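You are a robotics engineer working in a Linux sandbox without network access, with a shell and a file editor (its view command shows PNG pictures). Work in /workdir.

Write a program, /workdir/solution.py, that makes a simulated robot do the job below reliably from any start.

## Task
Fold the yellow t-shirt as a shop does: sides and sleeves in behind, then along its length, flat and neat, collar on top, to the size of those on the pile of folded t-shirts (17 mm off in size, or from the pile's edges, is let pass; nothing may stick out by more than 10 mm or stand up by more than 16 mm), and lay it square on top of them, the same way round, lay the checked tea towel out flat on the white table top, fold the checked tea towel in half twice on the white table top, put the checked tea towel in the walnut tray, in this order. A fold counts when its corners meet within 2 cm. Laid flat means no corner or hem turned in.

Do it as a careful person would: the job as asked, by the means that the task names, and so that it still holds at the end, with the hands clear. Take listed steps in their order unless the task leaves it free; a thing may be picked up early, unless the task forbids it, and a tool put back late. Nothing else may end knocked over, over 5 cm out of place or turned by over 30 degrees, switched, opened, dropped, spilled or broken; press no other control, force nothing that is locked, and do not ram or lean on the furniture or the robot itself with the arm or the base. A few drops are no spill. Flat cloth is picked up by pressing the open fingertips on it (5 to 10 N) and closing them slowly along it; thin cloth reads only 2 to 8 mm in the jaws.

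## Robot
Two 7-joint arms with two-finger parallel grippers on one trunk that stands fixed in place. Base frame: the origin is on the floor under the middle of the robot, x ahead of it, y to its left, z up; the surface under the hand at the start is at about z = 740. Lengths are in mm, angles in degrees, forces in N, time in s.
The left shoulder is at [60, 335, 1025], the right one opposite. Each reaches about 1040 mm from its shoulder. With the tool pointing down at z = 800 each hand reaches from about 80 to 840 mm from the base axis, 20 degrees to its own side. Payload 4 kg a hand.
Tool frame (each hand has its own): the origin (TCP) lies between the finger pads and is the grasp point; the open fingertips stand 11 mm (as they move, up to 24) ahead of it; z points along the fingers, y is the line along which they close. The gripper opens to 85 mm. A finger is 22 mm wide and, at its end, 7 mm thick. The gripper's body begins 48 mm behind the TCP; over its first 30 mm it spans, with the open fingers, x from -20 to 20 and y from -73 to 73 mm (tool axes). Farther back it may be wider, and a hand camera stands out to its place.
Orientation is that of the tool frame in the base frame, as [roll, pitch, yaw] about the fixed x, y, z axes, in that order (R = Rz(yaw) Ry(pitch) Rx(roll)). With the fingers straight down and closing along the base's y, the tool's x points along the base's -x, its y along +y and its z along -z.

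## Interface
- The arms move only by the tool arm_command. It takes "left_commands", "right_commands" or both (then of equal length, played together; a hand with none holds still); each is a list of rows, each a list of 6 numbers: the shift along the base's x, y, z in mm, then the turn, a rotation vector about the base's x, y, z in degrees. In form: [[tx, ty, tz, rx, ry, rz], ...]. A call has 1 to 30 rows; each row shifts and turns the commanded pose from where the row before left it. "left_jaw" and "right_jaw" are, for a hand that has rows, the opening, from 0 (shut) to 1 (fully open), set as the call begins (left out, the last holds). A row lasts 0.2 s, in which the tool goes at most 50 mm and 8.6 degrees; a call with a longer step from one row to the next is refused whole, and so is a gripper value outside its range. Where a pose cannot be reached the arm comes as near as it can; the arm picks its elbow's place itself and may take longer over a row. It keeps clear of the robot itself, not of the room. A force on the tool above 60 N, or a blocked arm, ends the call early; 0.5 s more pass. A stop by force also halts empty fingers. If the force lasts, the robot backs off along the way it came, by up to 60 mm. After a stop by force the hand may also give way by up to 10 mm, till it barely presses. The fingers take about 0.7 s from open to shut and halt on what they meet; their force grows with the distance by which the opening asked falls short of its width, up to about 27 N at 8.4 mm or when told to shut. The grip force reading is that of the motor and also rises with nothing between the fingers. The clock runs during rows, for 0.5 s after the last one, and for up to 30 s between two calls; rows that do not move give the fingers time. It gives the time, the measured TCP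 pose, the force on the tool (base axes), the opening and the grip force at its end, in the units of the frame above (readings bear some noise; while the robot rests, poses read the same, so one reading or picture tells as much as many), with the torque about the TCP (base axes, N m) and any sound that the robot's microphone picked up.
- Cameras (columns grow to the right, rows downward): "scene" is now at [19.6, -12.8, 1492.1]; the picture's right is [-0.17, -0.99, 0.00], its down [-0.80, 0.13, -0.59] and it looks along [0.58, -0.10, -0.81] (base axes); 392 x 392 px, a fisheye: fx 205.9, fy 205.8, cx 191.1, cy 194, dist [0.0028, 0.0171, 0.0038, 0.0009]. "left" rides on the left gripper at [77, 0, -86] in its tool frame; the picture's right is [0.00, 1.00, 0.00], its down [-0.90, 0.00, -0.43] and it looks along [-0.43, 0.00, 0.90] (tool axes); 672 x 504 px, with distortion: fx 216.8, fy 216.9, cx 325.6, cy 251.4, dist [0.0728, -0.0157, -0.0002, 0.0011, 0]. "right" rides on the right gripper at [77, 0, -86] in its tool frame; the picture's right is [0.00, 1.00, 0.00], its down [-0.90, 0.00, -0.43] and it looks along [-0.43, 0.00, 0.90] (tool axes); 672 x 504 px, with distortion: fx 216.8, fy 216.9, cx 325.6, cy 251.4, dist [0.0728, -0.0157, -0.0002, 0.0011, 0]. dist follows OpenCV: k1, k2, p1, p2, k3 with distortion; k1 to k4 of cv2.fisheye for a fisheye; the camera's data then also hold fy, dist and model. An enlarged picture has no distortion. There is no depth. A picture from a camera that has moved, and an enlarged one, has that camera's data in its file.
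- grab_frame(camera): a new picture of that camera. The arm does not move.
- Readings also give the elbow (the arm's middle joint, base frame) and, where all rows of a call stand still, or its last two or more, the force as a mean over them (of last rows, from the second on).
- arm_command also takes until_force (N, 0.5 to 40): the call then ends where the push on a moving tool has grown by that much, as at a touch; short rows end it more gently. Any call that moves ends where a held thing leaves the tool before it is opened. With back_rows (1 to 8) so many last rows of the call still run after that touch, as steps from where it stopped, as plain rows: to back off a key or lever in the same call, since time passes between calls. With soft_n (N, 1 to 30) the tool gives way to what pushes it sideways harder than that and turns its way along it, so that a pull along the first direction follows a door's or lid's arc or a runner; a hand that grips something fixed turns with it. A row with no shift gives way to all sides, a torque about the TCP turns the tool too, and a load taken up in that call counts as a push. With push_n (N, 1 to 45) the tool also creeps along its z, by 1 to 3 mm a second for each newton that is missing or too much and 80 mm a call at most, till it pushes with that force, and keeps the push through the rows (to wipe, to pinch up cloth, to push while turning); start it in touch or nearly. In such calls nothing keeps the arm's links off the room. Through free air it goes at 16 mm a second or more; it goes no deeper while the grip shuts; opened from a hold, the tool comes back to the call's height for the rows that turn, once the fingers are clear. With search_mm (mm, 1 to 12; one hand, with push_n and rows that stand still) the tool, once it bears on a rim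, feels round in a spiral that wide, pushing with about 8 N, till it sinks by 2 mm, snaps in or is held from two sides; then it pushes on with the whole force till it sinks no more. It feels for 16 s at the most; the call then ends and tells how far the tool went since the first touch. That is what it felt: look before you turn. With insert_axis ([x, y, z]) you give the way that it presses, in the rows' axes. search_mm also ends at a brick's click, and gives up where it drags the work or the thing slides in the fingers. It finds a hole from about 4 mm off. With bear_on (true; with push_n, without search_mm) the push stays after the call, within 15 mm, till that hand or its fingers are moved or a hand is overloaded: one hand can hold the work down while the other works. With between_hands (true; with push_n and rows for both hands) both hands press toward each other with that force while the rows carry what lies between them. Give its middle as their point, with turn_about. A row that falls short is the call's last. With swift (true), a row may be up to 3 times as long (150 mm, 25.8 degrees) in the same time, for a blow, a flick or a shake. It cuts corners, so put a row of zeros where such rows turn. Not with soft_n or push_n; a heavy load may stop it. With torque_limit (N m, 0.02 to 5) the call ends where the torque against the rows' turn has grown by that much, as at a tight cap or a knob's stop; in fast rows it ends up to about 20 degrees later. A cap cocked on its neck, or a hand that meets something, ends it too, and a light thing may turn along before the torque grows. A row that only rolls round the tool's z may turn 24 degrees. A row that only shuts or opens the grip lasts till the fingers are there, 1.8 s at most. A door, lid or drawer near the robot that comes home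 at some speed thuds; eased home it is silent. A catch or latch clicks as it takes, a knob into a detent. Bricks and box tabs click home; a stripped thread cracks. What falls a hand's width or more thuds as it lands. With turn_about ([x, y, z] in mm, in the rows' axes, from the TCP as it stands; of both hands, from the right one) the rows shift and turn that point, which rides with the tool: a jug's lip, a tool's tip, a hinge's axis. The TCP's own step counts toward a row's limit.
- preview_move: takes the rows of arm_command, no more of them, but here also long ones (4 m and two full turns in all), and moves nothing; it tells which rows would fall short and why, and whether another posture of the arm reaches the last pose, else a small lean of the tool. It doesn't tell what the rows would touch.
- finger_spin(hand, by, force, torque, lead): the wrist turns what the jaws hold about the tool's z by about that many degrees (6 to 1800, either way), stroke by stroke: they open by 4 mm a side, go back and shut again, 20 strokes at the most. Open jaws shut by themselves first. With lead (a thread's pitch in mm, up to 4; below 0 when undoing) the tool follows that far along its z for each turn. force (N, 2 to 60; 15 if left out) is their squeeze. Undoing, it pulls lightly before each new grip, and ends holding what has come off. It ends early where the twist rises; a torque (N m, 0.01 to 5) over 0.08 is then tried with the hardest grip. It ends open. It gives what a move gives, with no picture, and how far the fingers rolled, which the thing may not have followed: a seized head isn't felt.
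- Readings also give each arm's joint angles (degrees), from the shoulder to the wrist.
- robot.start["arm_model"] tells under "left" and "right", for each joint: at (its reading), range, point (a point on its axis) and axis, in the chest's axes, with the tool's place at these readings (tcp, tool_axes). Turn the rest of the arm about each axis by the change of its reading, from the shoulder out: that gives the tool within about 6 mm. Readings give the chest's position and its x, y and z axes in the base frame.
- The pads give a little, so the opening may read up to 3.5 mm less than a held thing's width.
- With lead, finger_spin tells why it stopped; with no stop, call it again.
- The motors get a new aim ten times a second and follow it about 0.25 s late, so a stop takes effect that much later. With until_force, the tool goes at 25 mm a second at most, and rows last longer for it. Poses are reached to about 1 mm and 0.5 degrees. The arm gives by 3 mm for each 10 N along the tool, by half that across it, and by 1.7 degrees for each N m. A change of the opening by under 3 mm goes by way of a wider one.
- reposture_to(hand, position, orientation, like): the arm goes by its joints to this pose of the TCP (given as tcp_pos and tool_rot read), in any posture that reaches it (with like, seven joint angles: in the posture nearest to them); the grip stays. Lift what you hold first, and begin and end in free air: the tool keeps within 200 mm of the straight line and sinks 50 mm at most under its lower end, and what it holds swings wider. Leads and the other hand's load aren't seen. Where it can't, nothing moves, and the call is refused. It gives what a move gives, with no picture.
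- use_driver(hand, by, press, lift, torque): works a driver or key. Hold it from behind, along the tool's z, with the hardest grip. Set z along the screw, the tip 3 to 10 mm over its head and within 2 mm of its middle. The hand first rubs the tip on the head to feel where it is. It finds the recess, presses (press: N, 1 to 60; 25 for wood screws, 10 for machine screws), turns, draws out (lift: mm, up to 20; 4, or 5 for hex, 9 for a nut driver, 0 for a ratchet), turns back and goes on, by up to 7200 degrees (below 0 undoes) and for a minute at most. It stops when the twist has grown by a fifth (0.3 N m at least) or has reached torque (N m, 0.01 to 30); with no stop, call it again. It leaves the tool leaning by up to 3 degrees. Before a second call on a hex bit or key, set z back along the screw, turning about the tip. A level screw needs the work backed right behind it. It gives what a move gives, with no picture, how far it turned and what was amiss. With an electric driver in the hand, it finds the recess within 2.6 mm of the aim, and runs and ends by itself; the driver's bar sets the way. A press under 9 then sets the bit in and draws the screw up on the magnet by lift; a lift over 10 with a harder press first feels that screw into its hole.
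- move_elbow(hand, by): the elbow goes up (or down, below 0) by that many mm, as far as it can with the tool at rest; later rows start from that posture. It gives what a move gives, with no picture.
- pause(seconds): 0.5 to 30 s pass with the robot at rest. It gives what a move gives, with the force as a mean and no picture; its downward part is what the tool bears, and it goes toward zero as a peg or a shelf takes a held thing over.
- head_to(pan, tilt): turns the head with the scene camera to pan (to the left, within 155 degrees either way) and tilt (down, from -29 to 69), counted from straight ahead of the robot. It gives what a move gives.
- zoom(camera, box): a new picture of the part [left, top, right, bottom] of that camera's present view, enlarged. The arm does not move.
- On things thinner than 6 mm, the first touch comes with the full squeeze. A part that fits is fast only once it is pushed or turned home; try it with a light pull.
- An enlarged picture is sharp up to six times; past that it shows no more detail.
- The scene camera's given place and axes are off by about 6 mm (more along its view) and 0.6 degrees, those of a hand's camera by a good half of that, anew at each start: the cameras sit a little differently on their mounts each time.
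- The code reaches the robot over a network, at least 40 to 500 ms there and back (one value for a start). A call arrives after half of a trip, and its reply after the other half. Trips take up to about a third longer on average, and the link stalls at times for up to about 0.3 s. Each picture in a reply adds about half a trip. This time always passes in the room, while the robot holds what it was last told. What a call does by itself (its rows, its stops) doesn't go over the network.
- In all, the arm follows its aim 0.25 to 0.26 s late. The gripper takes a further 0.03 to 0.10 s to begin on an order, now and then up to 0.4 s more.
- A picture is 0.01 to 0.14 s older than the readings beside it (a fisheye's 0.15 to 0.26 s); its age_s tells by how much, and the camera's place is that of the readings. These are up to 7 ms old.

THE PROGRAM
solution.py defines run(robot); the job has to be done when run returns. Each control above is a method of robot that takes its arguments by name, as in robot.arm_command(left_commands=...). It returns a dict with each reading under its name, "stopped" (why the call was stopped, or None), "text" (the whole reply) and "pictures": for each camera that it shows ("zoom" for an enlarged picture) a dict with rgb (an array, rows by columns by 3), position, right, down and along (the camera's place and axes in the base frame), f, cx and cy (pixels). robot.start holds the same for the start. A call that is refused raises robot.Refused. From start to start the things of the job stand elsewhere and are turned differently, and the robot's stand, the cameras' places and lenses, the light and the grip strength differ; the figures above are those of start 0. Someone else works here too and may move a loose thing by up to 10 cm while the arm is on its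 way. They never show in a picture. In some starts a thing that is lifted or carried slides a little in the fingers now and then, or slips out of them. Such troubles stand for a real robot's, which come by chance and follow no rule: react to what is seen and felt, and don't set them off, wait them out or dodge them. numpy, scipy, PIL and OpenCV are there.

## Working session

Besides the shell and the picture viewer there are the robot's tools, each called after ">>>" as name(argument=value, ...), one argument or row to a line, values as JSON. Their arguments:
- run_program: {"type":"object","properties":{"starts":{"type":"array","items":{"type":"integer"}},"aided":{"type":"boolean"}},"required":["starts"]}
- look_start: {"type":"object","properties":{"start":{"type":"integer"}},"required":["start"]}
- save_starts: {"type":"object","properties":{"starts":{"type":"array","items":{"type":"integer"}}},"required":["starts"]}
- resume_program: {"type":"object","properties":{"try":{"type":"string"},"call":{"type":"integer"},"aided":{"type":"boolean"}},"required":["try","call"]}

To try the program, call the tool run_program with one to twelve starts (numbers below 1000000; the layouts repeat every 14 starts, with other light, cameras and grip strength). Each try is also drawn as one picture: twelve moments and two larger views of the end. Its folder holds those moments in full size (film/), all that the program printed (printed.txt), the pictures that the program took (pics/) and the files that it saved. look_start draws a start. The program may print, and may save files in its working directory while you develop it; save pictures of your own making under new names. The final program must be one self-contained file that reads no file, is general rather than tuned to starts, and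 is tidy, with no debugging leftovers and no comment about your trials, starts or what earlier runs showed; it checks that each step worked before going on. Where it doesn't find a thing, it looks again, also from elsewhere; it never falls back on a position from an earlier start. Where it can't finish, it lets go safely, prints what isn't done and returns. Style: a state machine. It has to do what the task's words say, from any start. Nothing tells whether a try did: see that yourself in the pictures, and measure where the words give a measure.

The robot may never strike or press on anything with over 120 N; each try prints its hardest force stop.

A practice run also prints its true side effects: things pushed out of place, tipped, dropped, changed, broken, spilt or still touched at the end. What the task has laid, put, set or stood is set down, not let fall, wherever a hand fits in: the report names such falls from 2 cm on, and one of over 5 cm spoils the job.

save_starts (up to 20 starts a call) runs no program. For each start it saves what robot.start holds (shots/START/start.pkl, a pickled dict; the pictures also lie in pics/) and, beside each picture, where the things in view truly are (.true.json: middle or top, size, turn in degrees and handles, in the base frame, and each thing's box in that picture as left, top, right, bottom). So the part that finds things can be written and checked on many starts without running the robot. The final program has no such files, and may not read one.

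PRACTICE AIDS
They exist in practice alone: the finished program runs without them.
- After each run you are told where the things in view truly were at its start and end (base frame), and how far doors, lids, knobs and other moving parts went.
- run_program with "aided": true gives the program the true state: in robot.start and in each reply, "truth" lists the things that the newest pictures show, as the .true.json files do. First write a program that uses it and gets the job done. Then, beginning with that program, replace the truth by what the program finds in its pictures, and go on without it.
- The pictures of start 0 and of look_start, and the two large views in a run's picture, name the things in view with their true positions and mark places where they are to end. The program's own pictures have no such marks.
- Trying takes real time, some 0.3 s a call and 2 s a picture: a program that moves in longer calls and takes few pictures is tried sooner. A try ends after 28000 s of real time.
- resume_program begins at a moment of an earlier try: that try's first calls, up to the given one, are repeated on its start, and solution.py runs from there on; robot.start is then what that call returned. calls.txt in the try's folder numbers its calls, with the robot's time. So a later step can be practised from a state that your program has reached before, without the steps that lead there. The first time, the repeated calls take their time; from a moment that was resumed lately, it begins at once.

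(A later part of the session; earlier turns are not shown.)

```bash
cd /workdir; tail -n +261 src/f_handling.py; cat dev/harness.py dev/common.py dev/e12.py
```

```text
        grips = [(self.with_room(point), yaw) for point, yaw in grips]
        plan = self.choose_lift(grips, slack, outward if wipe else None)
        self.take(plan, opening)
        yaws = {hand: plan[hand][1][3] for hand in HANDS}
        turn = yaws["left"] - plan["left"][0][3]
        away = outward is None or (ray(heading(outward) + turn)[0] > 0) != turn_over
        span = norm(plan["left"][1][:2] - plan["right"][1][:2])
        length, middle, aside = bed(span)

        def pair(depth, height, width, **extra):
            return {**{hand: pose(self.spot(depth, aside + SIDE[hand] * width / 2), height, yaws[hand],
                                  (0, -SIDE[hand] * lean_apart(width))) for hand in HANDS}, **extra}

        depth, high = (200 if away else 400), length + 50
        ease = 8 * unit(arms.at["right"][:2] - arms.at["left"][:2])
        arms.move({hand: arms.at[hand] + pose(SIDE[hand] * ease, 150, 0) for hand in HANDS}, pair(depth, high, span))
        arms.check_hold(HANDS)
        arms.move(pair(depth, high, min(540, span + 300), step=6), until_force=2.8)
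        span = norm(arms.at["left"][:2] - arms.at["right"][:2]) - 6
        self.hung(span)
        length, middle, aside = bed(span)
        sense = 1 if away else -1
        end = middle + sense * length / 2
        if wipe and away:
            arms.move(pair(-55, length + 30, span), rest=1)
            begin = [pair(-55, 85, span), pair(70, 65, span, step=36)]
        else:
            arms.move(pair(end - sense * (length + 90), length + 30, span), rest=3)
            begin = [pair(end - sense * (length - 20), length - 45, span, step=36)]
        arms.move(*begin, pair(end - sense * 70, release + 40, span), pair(end, release, span, step=25))
        ends = np.array([arms.at[hand][:2] for hand in HANDS])
        arms.let_go(HANDS, 28 + 0.7 * release, {hand: np.array([10 * sense, 8 * SIDE[hand]]) for hand in HANDS})
        return ends

    def stroke_out(self, tracks):
        """Skim outward over a cloth from two points, each hand in turn holding it down for the other."""
        arms = self.arms
        plan = arms.choose([np.array(tracks[0])[[0, 1, 0]], np.array(tracks[1])[[0, 0, 1]]], 30)
        starts = as_path(plan)[0]
        arms.move({hand: raised(p, 90) for hand, p in starts.items()})
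        for turn, (stroking, holding) in enumerate(itertools.permutations(plan), 1):
            arms.move({hand: raised(p, 28) for hand, p in starts.items()}, jaws={stroking: 0, holding: 8}, rest=SETTLE)
            arms.sync()
            arms.move({**starts, "step": 15})
            arms.bear([holding], self.HOLD_DOWN, bear_on=True)
            arms.move({stroking: plan[stroking][turn], "step": 5}, until_force=self.SNAG)
            arms.move({hand: raised(arms.at[hand], 40 * turn) for hand in HANDS})

    def tug(self, tracks):
        """Press on two points of a cloth and draw them along the table."""
        arms = self.arms
        plan = arms.choose(tracks, 60)
        arms.move(*({hand: raised(track[0], by) for hand, track in plan.items()} for by in (90, 14, 0)),
                  jaws=dict.fromkeys(HANDS, 0))
        arms.bear(HANDS, 2 * self.DRAG)
        arms.slide(plan, self.DRAG)
        arms.move({hand: raised(arms.at[hand], 90) for hand in HANDS})

    def pat(self, points, yaw, height):
        """Press a folded cloth down to a height at some points."""
        plan = self.arms.choose([[pose(point, height + above, yaw) for point in points for above in (33, 0, 0, 33)]], 0)
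        self.arms.hover(as_path(plan)[0], 30, 60)
        self.arms.move(*as_path(plan, step=20))

    def hung(self, span):
        pass

    def choose_lift(self, grips, slack, lead):
        """Plan from two pinches to where the hands are side by side; lead had better point ahead then."""
        span = max(140, norm(grips[0][0] - grips[1][0]) - 15)
        found = []
        for ordered in (grips, grips[::-1]):
            turn = wrap(90 - heading(ordered[0][0] - ordered[1][0]))
            tracks = [[pose(point, 2, yaw), pose(self.spot(300, SIDE[hand] * span / 2), 200, yaw + turn,
                                                 (0, -SIDE[hand] * lean_apart(span)))]
                      for hand, (point, yaw) in zip(HANDS, ordered)]
            awkward = 0.4 * abs(turn) + (0 if lead is None or ray(heading(lead) + turn)[0] > 0 else 120)
            if abs(turn) < 125:
                found += [(cost + awkward, plan) for cost, plan in self.arms.plans(tracks, slack, [HANDS])]
        return self.arms.first_workable(found)

    def carry(self, ways, span, *, opening=36.0, stretch=4.0, settle=3):
        """Pinch the shirt at two points and lead both hands, side by side, through the ways.

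        A way is (frame, along, height, lean): the hands' middle lies that far along the frame's heading.
        They rest after the first few ways, let go at the last but one and leave by the last.
        """
        arms = self.arms
        yaws = np.unwrap([frame.angle for frame, *_ in ways], period=360) + 90
        for width in (span, 0.95 * span):
            tracks = [[pose(frame.world([along, sign * (width + stretch * (i > 0)) / 2]), height, yaws[i],
                            [lean, -sign * lean_apart(width)] @ frame.axes)
                       for i, (frame, along, height, lean) in enumerate(ways)] for sign in (1, -1)]
            plan = arms.choose(tracks, 10)
            self.take(plan, opening)
            if width < span or min(map(arms.width, HANDS)) > FRONT_AND_BACK:
                break
            arms.let_go(HANDS)
        arms.move(*as_path(plan, 1, settle, step=40), rest=4)
        arms.sync()
        arms.check_hold(HANDS)
        arms.move(*as_path(plan, settle, -1, step=30))
        out = {hand: track[-1] - track[-2] for hand, track in plan.items()}
        arms.let_go(HANDS, away={hand: out[hand][:2] for hand in HANDS}, rise=out["left"][2])

    def fold_under(self, crease, span, goal, hang):
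        """Lift a cloth by a crease till it hangs, and lay it down with the crease leading.

        What lay ahead of the crease, a frame, ends underneath; the crease ends at the goal.
        """
        aloft = crease.moved(-0.3 * hang)
        start = goal.moved(-hang - 30)
        ways = [(crease, 0, 2, 0)] + [(aloft.toward(start, part), 0, hang + 25, 0) for part in (0, 1 / 3, 2 / 3, 1)]
        landing = [(goal, 25 - hang, hang - 35, 0)]
        self.carry(ways + landing + laying(goal, 7, 28), span, settle=len(ways))

    def take_by_sides(self, points, least_width, scoop):
        """Take an end that overhangs the table's edge from the left and the right. Gives the points taken.

        The lower fingers first reach in farther by scoop and lift the corners, which may droop.
        """
        arms = self.arms
        under = points + [[0, -scoop], [0, scoop]]
        arms.move(from_sides(points, 110), from_sides(points, 36), jaws=dict.fromkeys(HANDS, 72), rest=SETTLE)
        arms.sync()
        descent = from_sides(points, 24), from_sides(points, -17, step=5), from_sides(under, -17, step=5)
        if arms.move(*descent, until_force=6)["stopped"] and arms.at["left"][2] > -6:
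            raise Setback("the fingers do not get past the table's edge")
        arms.move(*(from_sides(under, height) for height in (-17, -17, -1)), jaws=dict.fromkeys(HANDS, 46))
        arms.move(from_sides(points, -4), jaws=dict.fromkeys(HANDS, 16))
        arms.move(jaws=dict.fromkeys(HANDS, 0), rest=1)
        arms.sync()
        if min(map(arms.width, HANDS)) < least_width:
            self.leave_by_sides(0)
            raise Setback("a layer is missing from the fingers")
        return np.array([arms.at[hand][:2] for hand in HANDS])

    def leave_by_sides(self, rise):
        self.arms.let_go(HANDS, 18, {hand: np.array([0, 35 * SIDE[hand]]) for hand in HANDS}, rise)

    def drift(self, view, point, most=14):
        """How far the cloth round a point has slid since a view was taken."""
        now = self.eye.top_view(point - 65, point + 65)
        before = view.read(view.warmth, now.points[most:-most, most:-most])
        likeness = cv2.matchTemplate(now.warmth, before, cv2.TM_CCOEFF_NORMED)
        return (most - np.array(np.unravel_index(likeness.argmax(), likeness.shape))) * (likeness.max() > 0.7)

    def fold_over(self, view, starts, ends, least_width):
        """Turn an overhanging end over, so that two of its points (left, right) come to lie at the ends.

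        Gives the corner that each hand has laid down.
        """
        arms = self.arms
        taken = self.take_by_sides(starts, least_width, 11)
        way = ends + (taken - starts) * [-1, 1] - taken
        length = way[:, 0].mean()
        # part of the way, height, roll, tilt
        arc = [(12 / length, 18, 15, 53), (0.2, 0.2 * length, 50, 68), (0.35, 0.305 * length, 70, 71.5),
               (0.5, 0.41 * length, 90, 75), (0.8, 0.27 * length, 125, 70), (0.95, 0.11 * length, 160, 55),
               (1, 8, 180, 45)]
        arms.move(*(from_sides(taken + part * way, *rest, step=25) for part, *rest in arc[:3]))
        way += self.drift(view, ends.mean(axis=0) - [25, 0])
        arms.move(*(from_sides(taken + part * way, *rest, step=25) for part, *rest in arc[3:]))
        self.leave_by_sides(12)
        return {hand: end + [3, self.SIDE_GRIP * SIDE[hand]] for hand, end in zip(HANDS, taken + way)}

    def skim(self, corners, height):
        """Brush outward just over far corners of a folded cloth, which lays down any that stand up."""
        def at(beyond, above, **extra):
            return {**{hand: pose(corner + beyond * ray(45 * SIDE[hand]), height + above, 135 * SIDE[hand])
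                       for hand, corner in corners.items()}, **extra}

        for heights in ((70, 20), (3, 3)):
            self.arms.hover(at(-48, 0), 8, *heights)
        self.arms.move(at(-48, 0), at(22, 0, step=6), at(28, 50))

    def lift_over_rim(self, starts, ends):
        """Hang a folded cloth from its overhanging end and draw it into the tray over the far rim."""
        self.take_by_sides(starts, TWO_LAYERS, 0)
        # shift ahead, height, roll, tilt
        up = [(starts, 10, 18, 15, 53), (starts, 50, 80, 50, 66), (starts, 115, 170, 80, 73), (ends, 205, 170, 80, 73)]
        down = [(ends, 205, 122, 80, 73), (ends, 150, 120, 70, 71), (ends, 108, 100, 50, 64), (ends, 72, 62, 25, 52),
                (ends, 50, 34, 5, 42), (ends, 0, TRAY_FLOOR + 8, 3, 38)]
        for ways in (up, down):
            self.arms.check_hold(HANDS)
            self.arms.move(*(from_sides(points + [shift, 0], *rest, step=25) for points, shift, *rest in ways))
        self.leave_by_sides(35)

    def set_down(self):
        """Lower what the hands hold onto the table, let go and clear them."""
        arms = self.arms
        arms.sync()
        shut = [hand for hand in HANDS if arms.jaws[hand] == 0]
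        high = [hand for hand in shut if arms.holds(hand) and arms.at[hand][2] > 30]
        if high and self.zone:
            with contextlib.suppress(Setback):
                arms.withdraw([hand for hand in HANDS if not arms.holds(hand)])
                middle = np.mean([arms.at[hand][:2] for hand in high], axis=0)
                shift = self.spot(320, 120) - middle
                over = {hand: np.r_[arms.at[hand][:2] + shift, 330, arms.at[hand][3], 0, 0] for hand in high}
                low = {hand: p + pose((-110, 0), 65 - p[2], 0) for hand, p in over.items()}
                arms.move(over, low)
                arms.move({hand: raised(p, -55) for hand, p in low.items()}, until_force=4)
        with contextlib.suppress(Setback):
            if shut:
                arms.move(jaws=dict.fromkeys(shut, 28), rest=2)
            arms.move({hand: raised(arms.at[hand], 100) for hand in HANDS})
        for hand in sorted(HANDS, key=lambda hand: -SIDE[hand] * arms.at[hand][1]):
            with contextlib.suppress(Setback):
                arms.withdraw([hand])
                continue
            with contextlib.suppress(Setback):
                arms.reset_posture(hand)


def lean_apart(span):
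    """How far two hands lean apart to have room side by side."""
    return np.interp(span, [140, 260], [15, 0])


def from_sides(points, height, roll=0, tilt=45, **extra):
    """The way at which the hands point inward at two points (left, right), rolled about the line between them."""
    ahead = np.interp(points[:, 0].mean(), [350, 520], [5, 0])
    return {**{hand: pose(point, height, SIDE[hand] * roll, [ahead, -SIDE[hand] * tilt])
               for hand, point in zip(HANDS, points)}, **extra}


def strokes(starts, ways):
    """Tracks for fingertips that slide broadside from two points."""
    return [[pose(point, 3.2, heading(way) + 90) for point in (start, start + way)]
            for start, way in zip(starts, np.broadcast_to(ways, (2, 2)))]


def laying(goal, release, tilt):
    """The last ways of a carry: tow the held edge to the goal, fingers trailing, and leave ahead."""
    return [(goal, -90, release + 43, -tilt / 2), (goal, -33, release + 20, -tilt), (goal, 0, release, -tilt),
            (goal, 8 + 0.4 * tilt, release + 22, -tilt)]


def between(points, heading_near):
    """(frame, span) of a line through two points, headed square to it and nearest to the given way."""
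    across = heading(points[1] - points[0]) + 90
    return Frame(np.mean(points, axis=0), heading_near + wrap(across - heading_near, 180)), norm(points[1] - points[0])


# ---- development harness
import time, pickle, json, traceback
SH, TW = 'yellow t-shirt', 'checked tea towel'
LOG = open('log.txt', 'a')
def log(*a):
    print(*a, file=LOG, flush=True)
def rnd(v, n=0):
    v = np.round(np.asarray(v, float), n)
    return (v.astype(int) if n == 0 else v).tolist()
class Spy:
    def __init__(s, robot):
        s._r = robot; s.start = robot.start; s.Refused = robot.Refused; s.truth = {}; s.n = 0; s.t0 = time.time()
        s._t(robot.start)
    def _t(s, r):
        for t in r.get('truth') or []: s.truth[t['name']] = t
    def show(s, name):
        t = s.truth.get(name)
        if t: log('   T', name[:6], {k: rnd(t[k], 2 if k == 'lies_open' else 0) for k in ('own_corners', 'neck', 'lies_open', 'top_z', 'corners', 'centre', 'yaw') if k in t})
    def __getattr__(s, name):
        f = getattr(s._r, name)
        def g(**k):
            t = time.time()
            try: r = f(**k)
            except s.Refused as e:
                log('REFUSED', name, e); raise
            s.n += 1; s._t(r)
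            msg = '%d %s real %.1f (%.0f)' % (s.n, name, time.time() - t, time.time() - s.t0)
            if 'left_tcp_pos' in r:
                n = max([len(v) for a, v in k.items() if a.endswith('commands')] + [0])
                msg += ' sim %.1f rows %d %s %s' % (r['time_s'], n, {a: (round(v, 2) if isinstance(v, float) else v) for a, v in k.items() if not isinstance(v, list)} or '', r['stopped'] or '')
                for h in HANDS:
                    if h + '_commands' in k or k.get('hand') == h:
                        msg += '\n      %s %s F%s w%.1f g%.0f q%s' % (h[0], rnd(r[h + '_tcp_pos'], 1), rnd(r.get(h + '_mean force', r[h + '_contact_force']), 1), r[h + '_gripper_width'], r[h + '_finger_force'], rnd(r[h + '_joint angles']))
                for l in r['text'].split('\n'):
                    if not l.startswith(('left_', 'right_', 'time_s', 'chest', 'head', 'left joints', 'right joints', 'stopped')): msg += '\n     !! ' + l
            elif name == 'preview_move': msg += ' ' + r['text']
            for c, p in r['pictures'].items():
                cv2.imwrite('c%03d_%s.png' % (s.n, k.get('camera', c)), p['rgb'][:, :, ::-1])
                json.dump({a: (np.asarray(v).tolist()) for a, v in p.items() if a != 'rgb'}, open('c%03d_%s.json' % (s.n, k.get('camera', c)), 'w'))
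            log(msg)
            return r
        return g
SHIRT_XY = [(770,341),(789,308),(799,521),(796,297),(786,136),(809,328),(794,323),(778,440),(787,250),(785,367),(787,184),(773,509),(780,293),(793,504)]
def start_number():
    import os, re
    return int(re.search(r'start(\d+)', os.getcwd()).group(1))
def start_number():
    import os, re
    return int(re.search(r'start(\d+)', os.getcwd()).group(1))
class DevBench(Bench):
    name = SH; k = 0
    def hung(self, span):
        log('SPAN', round(span))
    def held(self):
        p = np.array([self.arms.measured(h)[0] for h in HANDS if self.arms.holds(h)])
        self.keep(self.eye.picture(np.vstack([p + [120, 160, 0], p - [120, 160, 0], np.c_[p[:, :2], [740] * len(p)]])).data['rgb'][:, :, ::-1], 'held')
    def keep(self, im, tag):
        self.k += 1; cv2.imwrite('v%02d_%s_%s.jpg' % (self.k, self.state, tag), im); log('PIC', self.k, 'call', self.arms.robot.n); self.arms.robot.show(self.name)
    def dump(self, v, name):
        im = np.clip(v.rgb[:, :, ::-1] * 160, 0, 255).astype(np.uint8).copy()
        H = max(im.shape[:2] + (360,)); im = np.pad(im, ((0, H - im.shape[0]), (0, H - im.shape[1]), (0, 0)))
        self.keep(im, name); P = self.pile
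        pickle.dump(dict(high=v.high, mm=v.mm, camera=v.camera, rgb=v.rgb.astype(np.float16), table=(self.table.origin, self.table.size), truth=self.arms.robot.truth.get(self.name), all=self.arms.robot.truth, pile=(P.origin, P.angle, P.size)), open('v%02d_%s_%s.pkl' % (self.k, self.state, name), 'wb'))
    def look(self, name):
        self.name = SH if name == 'shirt' else TW
        v, m = super().look(name); self.dump(v, name)
        return v, m
    def top(self, xy, z=260, hand=None):
        hand = hand or ('left' if xy[1] > 0 else 'right')
        self.arms.move({hand: pose(np.array(xy) + [-30, 0], z, 0, (25, 0))}, jaws={hand: 85}, rest=1)
        self.keep(self.arms.call('zoom', camera=hand, box=[190, 130, 460, 350])['pictures']['zoom']['rgb'][:, :, ::-1], 'top')
Bench = DevBench
class Stop(Exception): pass
class DevJob(Job):
    LENIENT = ('packet', 'towel fold', 'towel in the tray'); REAL_LIMIT = 3300
    def __init__(self, robot):
        super().__init__(robot)
        for name in self.STATES: setattr(self, name, self.traced(name, getattr(self, name)))
    def traced(self, name, f):
        def g():
            R = self.arms.robot; log('STATE', name, 'call', R.n, 'sim', self.arms.reading['time_s'], 'real', round(time.time() - R.t0)); self.bench.state = name
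            if time.time() - R.t0 > self.REAL_LIMIT: raise Stop('time ' + name)
            try: return f()
            except Setback as e: log('SETBACK', name, e); raise
        return g
    def note(self, *v): log('NOTE', *[x if isinstance(x, (str, bool)) else rnd(x) for x in v])
    def fault(self, found, what):
        if found: log('FAULT', what)
        return found and what not in self.LENIENT
def run(robot):
    robot = Spy(robot)
    try: exp(robot)
    except Exception: log(traceback.format_exc()); print(traceback.format_exc().split('\n')[-2][-100:])
class TowelJob(DevJob):
    LENIENT = ('packet', 'towel in the tray')
    def see_towel(self):
        t = super().see_towel(); self.res(t); return t
    def see_folded_towel(self):
        t = super().see_folded_towel(); self.res(t); return t
    def res(self, t=None):
        if TW not in self.arms.robot.truth: return
        T = self.arms.robot.truth[TW]; c = np.array(T['own_corners']) - [0, 0, 740]; st = self.bench.state
        head = ['RES', st[:7], 'p%d' % self.bench.k, 'c%d' % self.arms.robot.n, T['lies_open'], 'top', round(T['top_z'] - 740)]
        if st == 'spread_towel':
            more = []
            if t.area > 0.85 * TOWEL_SIZE.prod(): more = ['sides', rnd(norm(c - np.roll(c, -1, 0)) - [294, 436, 294, 436]), 'z', rnd(c[:, 2]), 'D', round(norm(c[0] - c[2]) - norm(c[1] - c[3])), 'vis', round(100 * t.area / TOWEL_SIZE.prod()), rnd((t.side_lengths() - TOWEL_SIZE).ravel()), rnd(t.corner_losses()), 'D', round(t.skew())]
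            log(*head, *more)
        elif T['lies_open'] > 0.36: log(*head, rnd(c[0] - c[3]), rnd(c[1] - c[2]), 'x', rnd(np.sort(c[:, 0])[:2]), 'z', rnd(c[:, 2]))
        else: log(*head, 'rel', rnd(c - np.r_[c.mean(0)[:2], 0]), 'MAX', round(norm(c[:, None] - c).max()), 'mean', rnd(c.mean(0)[:2]))
    def check_towel(self):
        r = super().check_towel(); self.res(); self.bench.top(self.bench.tray.origin, 170); return r
class J(TowelJob):
    REAL_LIMIT = 6300; LENIENT = ()
    def check_shirt(self):
        r = super().check_shirt(); self.bench.top(self.bench.pile.origin, 230); return r
def exp(robot):
    J(robot).run()
```

>>> run_program(
  starts=[321,324,329,333,335,338,343,320,322,323,325,326],
  aided=true,
)

```text
start 321: the program ran to its end; ended at 537 s after 267 calls; force stops 0; side effects: none; picture: runs/034_start321/film.png
truly, at the start (base frame, mm): yellow t-shirt middle [793.0, 504.0, 773.0], its own corners (two of the hem, then the upper outer ends) [[744.0, 423.0, 742.0], [715.0, 598.0, 745.0], [786.0, 573.0, 741.0], [797.0, 483.0, 741.0]], the middle of its top edge [808.0, 570.0, 742.0], 18% lying open; checked tea towel middle [517.0, 422.0, 762.0], its own corners [[471.0, 445.0, 741.0], [418.0, 394.0, 769.0], [626.0, 414.0, 741.0], [596.0, 528.0, 742.0]], 20% lying open; white table top top [699.0, 110.0, 740.0], turned 90.0 degrees; linen tray top [640.0, 115.0, 746.0], turned -35.0 degrees; walnut tray middle [640.0, 115.0, 755.0], turned -35.0 degrees
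truly, at the end (base frame, mm): yellow t-shirt middle [793.0, 504.0, 773.0], its own corners (two of the hem, then the upper outer ends) [[744.0, 423.0, 742.0], [715.0, 598.0, 745.0], [786.0, 573.0, 741.0], [797.0, 483.0, 741.0]], the middle of its top edge [808.0, 570.0, 742.0], 18% lying open; checked tea towel middle [579.0, 44.0, 750.0], its own corners [[651.0, -61.0, 750.0], [654.0, -56.0, 749.0], [653.0, -55.0, 747.0], [645.0, -63.0, 756.0]], 26% lying open; white table top top [699.0, 110.0, 740.0], turned 90.0 degrees; linen tray top [593.0, 48.0, 746.0], turned -90.0 degrees; walnut tray middle [593.0, 48.0, 755.0], turned -90.0 degrees; folded blue t-shirt middle [573.0, -301.0, 771.0], turned 3.0 degrees; folded green t-shirt middle [579.0, -289.0, 750.0], turned 0.0 degrees
<run_path>.Stop: end

start 324: the program ran to its end; ended at 639 s after 345 calls; force stops 0; side effects: none; picture: runs/034_start324/film.png
truly, at the start (base frame, mm): yellow t-shirt middle [799.0, 521.0, 773.0], its own corners (two of the hem, then the upper outer ends) [[773.0, 431.0, 742.0], [699.0, 591.0, 745.0], [774.0, 585.0, 741.0], [808.0, 502.0, 741.0]], the middle of its top edge [796.0, 589.0, 742.0], 18% lying open; checked tea towel middle [511.0, 478.0, 761.0], its own corners [[471.0, 524.0, 741.0], [406.0, 459.0, 750.0], [618.0, 474.0, 741.0], [613.0, 565.0, 741.0]], 20% lying open; white table top top [699.0, 110.0, 740.0], turned 90.0 degrees; linen tray top [693.0, 43.0, 746.0], turned -161.0 degrees; nylon collar middle [424.0, 785.0, 745.0], turned -90.0 degrees; long brass spacer middle [569.0, 808.0, 773.0], turned -90.0 degrees; walnut tray middle [693.0, 43.0, 755.0], turned -161.0 degrees; domed nut middle [359.0, 795.0, 751.0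], turned -90.0 degrees; long brass spacer middle [569.0, 858.0, 773.0], turned -90.0 degrees; iron bridge middle [489.0, 860.0, 748.0], turned -90.0 degrees; grind wheel middle [424.0, 860.0, 746.0], turned -90.0 degrees; folded blue t-shirt middle [585.0, -280.0, 771.0], turned 14.0 degrees; pin block middle [569.0, 860.0, 752.0], turned -90.0 degrees
truly, at the end (base frame, mm): yellow t-shirt middle [815.0, 523.0, 770.0], its own corners (two of the hem, then the upper outer ends) [[779.0, 425.0, 742.0], [702.0, 574.0, 743.0], [782.0, 581.0, 741.0], [813.0, 498.0, 741.0]], the middle of its top edge [797.0, 587.0, 747.0], 19% lying open; checked tea towel middle [591.0, 94.0, 751.0], its own corners [[660.0, -11.0, 755.0], [659.0, -9.0, 749.0], [659.0, -12.0, 747.0], [656.0, -11.0, 757.0]], 26% lying open; white table top top [699.0, 110.0, 740.0], turned 90.0 degrees; linen tray top [597.0, 99.0, 746.0], turned -89.0 degrees; walnut tray middle [597.0, 99.0, 755.0], turned -89.0 degrees; folded blue t-shirt middle [585.0, -280.0, 771.0], turned 14.0 degrees; folded green t-shirt middle [583.0, -266.0, 750.0], turned 11.0 degrees
<run_path>.Stop: end

start 329: the program ran to its end; ended at 422 s after 222 calls; force stops 0; side effects: none; picture: runs/034_start329/film.png
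truly, at the start (base frame, mm): yellow t-shirt middle [778.0, 440.0, 773.0], its own corners (two of the hem, then the upper outer ends) [[727.0, 360.0, 742.0], [703.0, 535.0, 745.0], [773.0, 508.0, 741.0], [782.0, 418.0, 741.0]], the middle of its top edge [795.0, 505.0, 742.0], 19% lying open; checked tea towel middle [536.0, 350.0, 763.0], its own corners [[489.0, 358.0, 741.0], [454.0, 304.0, 774.0], [639.0, 329.0, 741.0], [611.0, 456.0, 743.0]], 20% lying open; white table top top [699.0, 10.0, 740.0], turned 90.0 degrees; linen tray top [788.0, -357.0, 746.0], turned 76.0 degrees; folded blue t-shirt middle [511.0, -268.0, 771.0], turned -2.0 degrees; folded green t-shirt middle [521.0, -258.0, 750.0], turned -5.0 degrees
truly, at the end (base frame, mm): yellow t-shirt middle [779.0, 441.0, 772.0], its own corners (two of the hem, then the upper outer ends) [[727.0, 360.0, 742.0], [703.0, 535.0, 745.0], [773.0, 508.0, 741.0], [782.0, 418.0, 741.0]], the middle of its top edge [795.0, 505.0, 742.0], 19% lying open; checked tea towel middle [584.0, 84.0, 750.0], its own corners [[659.0, -21.0, 752.0], [666.0, -11.0, 747.0], [658.0, -13.0, 747.0], [653.0, -21.0, 759.0]], 26% lying open; white table top top [699.0, 10.0, 740.0], turned 90.0 degrees; linen tray top [597.0, 87.0, 746.0], turned 90.0 degrees; walnut tray middle [597.0, 87.0, 755.0], turned 90.0 degrees; folded blue t-shirt middle [511.0, -268.0, 771.0], turned -2.0 degrees; folded green t-shirt middle [521.0, -258.0, 750.0], turned -5.0 degrees
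<run_path>.Stop: end

start 333: the program ran to its end; ended at 963 s after 499 calls; force stops 0; side effects: none; picture: runs/034_start333/film.png
truly, at the start (base frame, mm): yellow t-shirt middle [773.0, 509.0, 773.0], its own corners (two of the hem, then the upper outer ends) [[725.0, 428.0, 742.0], [695.0, 602.0, 745.0], [765.0, 577.0, 741.0], [777.0, 488.0, 741.0]], the middle of its top edge [787.0, 575.0, 742.0], 18% lying open; checked tea towel middle [486.0, 433.0, 760.0], its own corners [[441.0, 463.0, 741.0], [382.0, 403.0, 765.0], [561.0, 391.0, 741.0], [590.0, 528.0, 741.0]], 23% lying open; white table top top [699.0, 110.0, 740.0], turned 90.0 degrees; linen tray top [739.0, -219.0, 746.0], turned 90.0 degrees; long brass spacer middle [569.0, 808.0, 773.0], turned -90.0 degrees; nylon collar middle [424.0, 785.0, 745.0], turned -90.0 degrees; folded blue t-shirt middle [475.0, -215.0, 771.0], turned 2.0 degrees; domed nut middle [359.0, 795.0, 751.0], turned -90.0 degrees; folded green t-shirt middle [481.0, -204.0, 750.0], turned 0.0 degrees; long brass spacer middle [569.0, 858.0, 773.0], turned -90.0 degrees
truly, at the end (base frame, mm): yellow t-shirt middle [776.0, 515.0, 772.0], its own corners (two of the hem, then the upper outer ends) [[717.0, 428.0, 742.0], [700.0, 609.0, 742.0], [765.0, 577.0, 741.0], [778.0, 488.0, 741.0]], the middle of its top edge [788.0, 575.0, 743.0], 19% lying open; checked tea towel middle [644.0, 137.0, 742.0], its own corners [[431.0, -16.0, 741.0], [428.0, 277.0, 749.0], [860.0, 286.0, 741.0], [859.0, 11.0, 742.0]], 99% lying open; white table top top [699.0, 110.0, 740.0], turned 90.0 degrees; linen tray top [739.0, -219.0, 746.0], turned 90.0 degrees; nylon collar middle [424.0, 785.0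, 745.0], turned -90.0 degrees; domed nut middle [359.0, 795.0, 751.0], turned -90.0 degrees; folded blue t-shirt middle [475.0, -215.0, 771.0], turned 2.0 degrees; folded green t-shirt middle [481.0, -204.0, 750.0], turned 0.0 degrees; long brass spacer middle [569.0, 808.0, 773.0], turned -90.0 degrees; thumb nut middle [359.0, 860.0, 746.0], turned -90.0 degrees; grind wheel middle [424.0, 860.0, 746.0], turned -90.0 degrees
lift_towel: the left hand is empty
<run_path>.Stop: time spread_towel

start 335: the program ran to its end; ended at 571 s after 284 calls; force stops 0; side effects: none; picture: runs/034_start335/film.png
truly, at the start (base frame, mm): yellow t-shirt middle [793.0, 504.0, 773.0], its own corners (two of the hem, then the upper outer ends) [[744.0, 423.0, 742.0], [715.0, 597.0, 745.0], [786.0, 572.0, 741.0], [797.0, 483.0, 741.0]], the middle of its top edge [808.0, 570.0, 742.0], 18% lying open; checked tea towel middle [517.0, 422.0, 762.0], its own corners [[471.0, 445.0, 741.0], [419.0, 394.0, 769.0], [626.0, 414.0, 741.0], [596.0, 528.0, 742.0]], 20% lying open; white table top top [699.0, 110.0, 740.0], turned 90.0 degrees; linen tray top [640.0, 115.0, 746.0], turned -35.0 degrees; walnut tray middle [640.0, 115.0, 755.0], turned -35.0 degrees
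truly, at the end (base frame, mm): yellow t-shirt middle [793.0, 504.0, 773.0], its own corners (two of the hem, then the upper outer ends) [[744.0, 423.0, 742.0], [715.0, 597.0, 745.0], [786.0, 572.0, 741.0], [797.0, 483.0, 741.0]], the middle of its top edge [808.0, 570.0, 742.0], 18% lying open; checked tea towel middle [585.0, 21.0, 750.0], its own corners [[637.0, -93.0, 753.0], [667.0, -66.0, 747.0], [655.0, -85.0, 747.0], [656.0, -87.0, 748.0]], 26% lying open; white table top top [699.0, 110.0, 740.0], turned 90.0 degrees; linen tray top [598.0, 19.0, 746.0], turned -90.0 degrees; walnut tray middle [598.0, 19.0, 755.0], turned -90.0 degrees; folded green t-shirt middle [579.0, -291.0, 750.0], turned 0.0 degrees; folded blue t-shirt middle [570.0, -312.0, 771.0], turned 1.0 degrees
<run_path>.Stop: end

start 338: the program ran to its end; ended at 422 s after 217 calls; force stops 0; side effects: none; picture: runs/034_start338/film.png
truly, at the start (base frame, mm): yellow t-shirt middle [799.0, 521.0, 773.0], its own corners (two of the hem, then the upper outer ends) [[773.0, 430.0, 742.0], [699.0, 591.0, 745.0], [774.0, 585.0, 741.0], [808.0, 502.0, 741.0]], the middle of its top edge [796.0, 588.0, 742.0], 18% lying open; checked tea towel middle [511.0, 478.0, 761.0], its own corners [[471.0, 524.0, 741.0], [406.0, 459.0, 750.0], [619.0, 474.0, 741.0], [613.0, 565.0, 741.0]], 20% lying open; white table top top [699.0, 110.0, 740.0], turned 90.0 degrees; linen tray top [693.0, 42.0, 746.0], turned -161.0 degrees; walnut tray middle [693.0, 42.0, 755.0], turned -161.0 degrees
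truly, at the end (base frame, mm): yellow t-shirt middle [584.0, 373.0, 768.0], its own corners (two of the hem, then the upper outer ends) [[670.0, 448.0, 742.0], [505.0, 441.0, 742.0], [640.0, 377.0, 749.0], [568.0, 299.0, 768.0]], the middle of its top edge [616.0, 421.0, 760.0], 22% lying open; checked tea towel middle [702.0, 196.0, 752.0], its own corners [[741.0, 449.0, 745.0], [536.0, 315.0, 796.0], [739.0, 44.0, 741.0], [668.0, 66.0, 758.0]], 51% lying open; white table top top [699.0, 110.0, 740.0], turned 90.0 degrees; linen tray top [863.0, -293.0, 746.0], turned -85.0 degrees; walnut tray middle [863.0, -293.0, 755.0], turned -85.0 degrees; folded blue t-shirt middle [585.0, -280.0, 771.0], turned 14.0 degrees; folded green t-shirt middle [583.0, -266.0, 750.0], turned 11.0 degrees; long brass spacer middle [569.0, 808.0, 773.0], turned -90.0 degrees
<run_path>.Stop: time spread_towel

start 343: the program ran to its end; ended at 463 s after 255 calls; force stops 0; side effects: none; picture: runs/034_start343/film.png
truly, at the start (base frame, mm): yellow t-shirt middle [778.0, 440.0, 773.0], its own corners (two of the hem, then the upper outer ends) [[727.0, 360.0, 742.0], [703.0, 535.0, 745.0], [773.0, 508.0, 741.0], [782.0, 418.0, 741.0]], the middle of its top edge [795.0, 505.0, 742.0], 19% lying open; checked tea towel middle [536.0, 350.0, 763.0], its own corners [[489.0, 358.0, 741.0], [454.0, 304.0, 774.0], [639.0, 329.0, 741.0], [611.0, 456.0, 743.0]], 20% lying open; white table top top [699.0, 10.0, 740.0], turned 90.0 degrees; linen tray top [788.0, -357.0, 746.0], turned 76.0 degrees; folded blue t-shirt middle [511.0, -268.0, 771.0], turned -2.0 degrees; folded green t-shirt middle [521.0, -258.0, 750.0], turned -5.0 degrees
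truly, at the end (base frame, mm): yellow t-shirt middle [520.0, 519.0, 755.0], its own corners (two of the hem, then the upper outer ends) [[592.0, 440.0, 742.0], [417.0, 474.0, 741.0], [447.0, 494.0, 759.0], [682.0, 504.0, 741.0]], the middle of its top edge [465.0, 529.0, 741.0], 34% lying open; checked tea towel middle [589.0, 73.0, 750.0], its own corners [[658.0, -32.0, 755.0], [656.0, -33.0, 754.0], [652.0, -37.0, 747.0], [655.0, -30.0, 756.0]], 26% lying open; white table top top [699.0, 10.0, 740.0], turned 90.0 degrees; linen tray top [599.0, 76.0, 746.0], turned 90.0 degrees; walnut tray middle [599.0, 76.0, 755.0], turned 90.0 degrees; folded blue t-shirt middle [511.0, -268.0, 771.0], turned -2.0 degrees; folded green t-shirt middle [521.0, -258.0, 750.0], turned -5.0 degrees
<run_path>.Stop: end

start 320: the program ran to its end; ended at 388 s after 204 calls; force stops 0; side effects: child pile was pushed out of place; picture: runs/034_start320/film.png
truly, at the start (base frame, mm): yellow t-shirt middle [780.0, 292.0, 773.0], its own corners (two of the hem, then the upper outer ends) [[734.0, 209.0, 742.0], [698.0, 382.0, 745.0], [769.0, 360.0, 741.0], [785.0, 271.0, 741.0]], the middle of its top edge [792.0, 359.0, 742.0], 19% lying open; checked tea towel middle [497.0, 272.0, 759.0], its own corners [[451.0, 271.0, 741.0], [400.0, 203.0, 761.0], [622.0, 287.0, 741.0], [527.0, 396.0, 741.0]], 22% lying open; white table top top [699.0, -90.0, 740.0], turned 90.0 degrees; linen tray top [755.0, -424.0, 746.0], turned -100.0 degrees; folded blue t-shirt middle [488.0, -487.0, 771.0], turned 3.0 degrees; folded green t-shirt middle [493.0, -475.0, 750.0], turned 1.0 degrees
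truly, at the end (base frame, mm): yellow t-shirt middle [497.0, -178.0, 794.0], its own corners (two of the hem, then the upper outer ends) [[466.0, -94.0, 789.0], [518.0, -94.0, 791.0], [461.0, -138.0, 794.0], [527.0, -137.0, 792.0]], the middle of its top edge [495.0, -59.0, 783.0], 28% lying open; checked tea towel middle [878.0, 384.0, 755.0], its own corners [[791.0, 327.0, 741.0], [820.0, 215.0, 741.0], [949.0, 454.0, 748.0], [803.0, 464.0, 741.0]], 30% lying open; white table top top [699.0, -90.0, 740.0], turned 90.0 degrees; linen tray top [755.0, -424.0, 746.0], turned -100.0 degrees; folded green t-shirt middle [498.0, -161.0, 750.0], turned 2.0 degrees; domed nut middle [359.0, 595.0, 751.0], turned -90.0 degrees; nylon collar middle [424.0, 585.0, 745.0], turned -90.0 degrees; thumb nut middle [359.0, 660.0, 746.0], turned -90.0 degrees; grind wheel middle [424.0, 660.0, 746.0], turned -90.0 degrees; long brass spacer middle [569.0, 608.0, 773.0], turned -90.0 degrees; iron bridge middle [489.0, 660.0, 748.0], turned -90.0 degrees; thumb nut middle [359.0, 720.0, 746.0], turned -90.0 degrees; long brass spacer middle [569.0, 658.0, 773.0], turned -90.0 degrees; burr spindle middle [569.0, 710.0, 820.0], turned -90.0 degrees; coil spring middle [424.0, 730.0, 748.0], turned -90.0 degrees; pin block middle [569.0, 660.0, 752.0], turned -90.0 degrees
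<run_path>.Stop: end

start 322: the program ran to its end; ended at 346 s after 186 calls; force stops 0; side effects: child pile was pushed out of place; picture: runs/034_start322/film.png
truly, at the start (base frame, mm): yellow t-shirt middle [770.0, 341.0, 773.0], its own corners (two of the hem, then the upper outer ends) [[714.0, 265.0, 742.0], [701.0, 441.0, 745.0], [769.0, 410.0, 741.0], [772.0, 320.0, 741.0]], the middle of its top edge [790.0, 405.0, 742.0], 18% lying open; checked tea towel middle [521.0, 357.0, 759.0], its own corners [[471.0, 359.0, 741.0], [431.0, 288.0, 762.0], [631.0, 350.0, 744.0], [615.0, 474.0, 741.0]], 22% lying open; white table top top [699.0, -40.0, 740.0], turned 90.0 degrees; linen tray top [647.0, -79.0, 746.0], turned 111.0 degrees; walnut tray middle [647.0, -79.0, 755.0], turned 111.0 degrees; nylon collar middle [424.0, 635.0, 745.0], turned -90.0 degrees; long brass spacer middle [569.0, 658.0, 773.0], turned -90.0 degrees; domed nut middle [359.0, 645.0, 751.0], turned -90.0 degrees; long brass spacer middle [569.0, 708.0, 773.0], turned -90.0 degrees
truly, at the end (base frame, mm): yellow t-shirt middle [484.0, -167.0, 792.0], its own corners (two of the hem, then the upper outer ends) [[415.0, -97.0, 790.0], [509.0, -84.0, 789.0], [429.0, -127.0, 796.0], [514.0, -119.0, 793.0]], the middle of its top edge [472.0, -48.0, 783.0], 30% lying open; checked tea towel middle [857.0, 372.0, 754.0], its own corners [[686.0, 377.0, 741.0], [678.0, 262.0, 741.0], [959.0, 440.0, 752.0], [949.0, 507.0, 741.0]], 38% lying open; white table top top [699.0, -40.0, 740.0], turned 90.0 degrees; linen tray top [881.0, -384.0, 746.0], turned 97.0 degrees; folded green t-shirt middle [491.0, -153.0, 750.0], turned 1.0 degrees; domed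 nut middle [359.0, 645.0, 751.0], turned -90.0 degrees; nylon collar middle [424.0, 635.0, 745.0], turned -90.0 degrees; thumb nut middle [359.0, 710.0, 746.0], turned -90.0 degrees; grind wheel middle [424.0, 710.0, 746.0], turned -90.0 degrees; long brass spacer middle [569.0, 658.0, 773.0], turned -90.0 degrees; iron bridge middle [489.0, 710.0, 748.0], turned -90.0 degrees; long brass spacer middle [569.0, 708.0, 773.0], turned -90.0 degrees; thumb nut middle [359.0, 770.0, 746.0], turned -90.0 degrees; burr spindle middle [569.0, 760.0, 820.0], turned -90.0 degrees; coil spring middle [424.0, 780.0, 748.0], turned -90.0 degrees; pin block middle [569.0, 710.0, 752.0], turned -90.0 degrees
<run_path>.Stop: end

start 323: the program ran to its end; ended at 382 s after 219 calls; force stops 0; side effects: child pile was pushed out of place; picture: runs/034_start323/film.png
truly, at the start (base frame, mm): yellow t-shirt middle [789.0, 308.0, 773.0], its own corners (two of the hem, then the upper outer ends) [[760.0, 218.0, 742.0], [692.0, 381.0, 745.0], [766.0, 373.0, 741.0], [798.0, 289.0, 741.0]], the middle of its top edge [788.0, 376.0, 742.0], 18% lying open; checked tea towel middle [507.0, 318.0, 759.0], its own corners [[465.0, 317.0, 741.0], [415.0, 255.0, 761.0], [617.0, 293.0, 741.0], [547.0, 455.0, 741.0]], 21% lying open; white table top top [699.0, -40.0, 740.0], turned 90.0 degrees; linen tray top [789.0, -296.0, 746.0], turned -3.0 degrees; folded blue t-shirt middle [478.0, -412.0, 771.0], turned 4.0 degrees
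truly, at the end (base frame, mm): yellow t-shirt middle [482.0, -179.0, 793.0], its own corners (two of the hem, then the upper outer ends) [[423.0, -97.0, 790.0], [530.0, -95.0, 786.0], [456.0, -140.0, 798.0], [457.0, -137.0, 786.0]], the middle of its top edge [487.0, -65.0, 783.0], 30% lying open; checked tea towel middle [868.0, 328.0, 753.0], its own corners [[780.0, 462.0, 741.0], [705.0, 360.0, 741.0], [851.0, 137.0, 751.0], [860.0, 335.0, 742.0]], 36% lying open; white table top top [699.0, -40.0, 740.0], turned 90.0 degrees; linen tray top [785.0, -346.0, 746.0], turned -3.0 degrees; folded blue t-shirt middle [480.0, -170.0, 771.0], turned 1.0 degrees; folded green t-shirt middle [487.0, -166.0, 750.0], turned 0.0 degrees; domed nut middle [359.0, 645.0, 751.0], turned -90.0 degrees; nylon collar middle [424.0, 635.0, 745.0], turned -90.0 degrees; thumb nut middle [359.0, 710.0, 746.0], turned -90.0 degrees; grind wheel middle [424.0, 710.0, 746.0], turned -90.0 degrees; long brass spacer middle [569.0, 658.0, 773.0], turned -90.0 degrees; iron bridge middle [489.0, 710.0, 748.0], turned -90.0 degrees; long brass spacer middle [569.0, 708.0, 773.0], turned -90.0 degrees; thumb nut middle [359.0, 770.0, 746.0], turned -90.0 degrees; burr spindle middle [569.0, 760.0, 820.0], turned -90.0 degrees; coil spring middle [424.0, 780.0, 748.0], turned -90.0 degrees
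<run_path>.Stop: end

start 325: the program ran to its end; ended at 414 s after 216 calls; force stops 0; side effects: child pile was pushed out of place; picture: runs/034_start325/film.png
truly, at the start (base frame, mm): yellow t-shirt middle [796.0, 297.0, 773.0], its own corners (two of the hem, then the upper outer ends) [[748.0, 216.0, 742.0], [717.0, 390.0, 745.0], [787.0, 366.0, 741.0], [800.0, 276.0, 741.0]], the middle of its top edge [810.0, 363.0, 742.0], 18% lying open; checked tea towel middle [495.0, 273.0, 762.0], its own corners [[461.0, 291.0, 741.0], [395.0, 241.0, 761.0], [588.0, 250.0, 741.0], [592.0, 361.0, 741.0]], 19% lying open; white table top top [699.0, -90.0, 740.0], turned 90.0 degrees; linen tray top [769.0, -449.0, 746.0], turned -178.0 degrees; nylon collar middle [424.0, 585.0, 745.0], turned -90.0 degrees; long brass spacer middle [569.0, 608.0, 773.0], turned -90.0 degrees; domed nut middle [359.0, 595.0, 751.0], turned -90.0 degrees
truly, at the end (base frame, mm): yellow t-shirt middle [478.0, -191.0, 793.0], its own corners (two of the hem, then the upper outer ends) [[453.0, -116.0, 788.0], [546.0, -99.0, 787.0], [450.0, -175.0, 797.0], [488.0, -133.0, 788.0]], the middle of its top edge [503.0, -73.0, 783.0], 29% lying open; checked tea towel middle [601.0, 331.0, 745.0], its own corners [[805.0, 400.0, 742.0], [731.0, 198.0, 751.0], [350.0, 313.0, 751.0], [613.0, 345.0, 748.0]], 52% lying open; white table top top [699.0, -90.0, 740.0], turned 90.0 degrees; linen tray top [769.0, -449.0, 746.0], turned -178.0 degrees; folded blue t-shirt middle [473.0, -181.0, 771.0], turned 0.0 degrees; folded green t-shirt middle [481.0, -177.0, 750.0], turned -2.0 degrees; domed nut middle [359.0, 595.0, 751.0], turned -90.0 degrees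; nylon collar middle [424.0, 585.0, 745.0], turned -90.0 degrees; thumb nut middle [359.0, 660.0, 746.0], turned -90.0 degrees; grind wheel middle [424.0, 660.0, 746.0], turned -90.0 degrees; walnut tray middle [769.0, -449.0, 755.0], turned -178.0 degrees; long brass spacer middle [569.0, 608.0, 773.0], turned -90.0 degrees; iron bridge middle [489.0, 660.0, 748.0], turned -90.0 degrees; thumb nut middle [359.0, 720.0, 746.0], turned -90.0 degrees; long brass spacer middle [569.0, 658.0, 773.0], turned -90.0 degrees; burr spindle middle [569.0, 710.0, 820.0], turned -90.0 degrees
<run_path>.Stop: time check_shirt

start 326: the program ran to its end; ended at 448 s after 220 calls; force stops 0; side effects: child pile was pushed out of place; picture: runs/034_start326/film.png
truly, at the start (base frame, mm): yellow t-shirt middle [786.0, 136.0, 773.0], its own corners (two of the hem, then the upper outer ends) [[733.0, 57.0, 742.0], [713.0, 233.0, 745.0], [782.0, 204.0, 741.0], [788.0, 114.0, 741.0]], the middle of its top edge [804.0, 200.0, 742.0], 18% lying open; checked tea towel middle [478.0, 133.0, 760.0], its own corners [[434.0, 178.0, 741.0], [358.0, 124.0, 756.0], [552.0, 70.0, 741.0], [599.0, 195.0, 741.0]], 21% lying open; white table top top [699.0, -190.0, 740.0], turned 90.0 degrees; linen tray top [726.0, -250.0, 746.0], turned -151.0 degrees; long brass spacer middle [569.0, 508.0, 773.0], turned -90.0 degrees; nylon collar middle [424.0, 485.0, 745.0], turned -90.0 degrees; domed nut middle [359.0, 495.0, 751.0], turned -90.0 degrees; long brass spacer middle [569.0, 558.0, 773.0], turned -90.0 degrees
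truly, at the end (base frame, mm): yellow t-shirt middle [478.0, -195.0, 792.0], its own corners (two of the hem, then the upper outer ends) [[436.0, -111.0, 790.0], [520.0, -118.0, 788.0], [426.0, -153.0, 795.0], [521.0, -149.0, 794.0]], the middle of its top edge [467.0, -76.0, 787.0], 30% lying open; checked tea towel middle [868.0, 316.0, 753.0], its own corners [[684.0, 361.0, 747.0], [746.0, 163.0, 741.0], [972.0, 281.0, 741.0], [969.0, 408.0, 741.0]], 36% lying open; white table top top [699.0, -190.0, 740.0], turned 90.0 degrees; linen tray top [804.0, -397.0, 746.0], turned 179.0 degrees; folded blue t-shirt middle [472.0, -182.0, 771.0], turned 1.0 degrees; folded green t-shirt middle [479.0, -179.0, 750.0], turned -1.0 degrees; domed nut middle [359.0, 495.0, 751.0], turned -90.0 degrees; thumb nut middle [359.0, 560.0, 746.0], turned -90.0 degrees; nylon collar middle [424.0, 485.0, 745.0], turned -90.0 degrees; grind wheel middle [424.0, 560.0, 746.0], turned -90.0 degrees; thumb nut middle [359.0, 620.0, 746.0], turned -90.0 degrees; coil spring middle [424.0, 630.0, 748.0], turned -90.0 degrees; iron bridge middle [489.0, 560.0, 748.0], turned -90.0 degrees; burr spindle middle [569.0, 610.0, 820.0], turned -90.0 degrees; long brass spacer middle [569.0, 508.0, 773.0], turned -90.0 degrees; long brass spacer middle [569.0, 558.0, 773.0], turned -90.0 degrees
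<run_path>.Stop: time check_shirt
```

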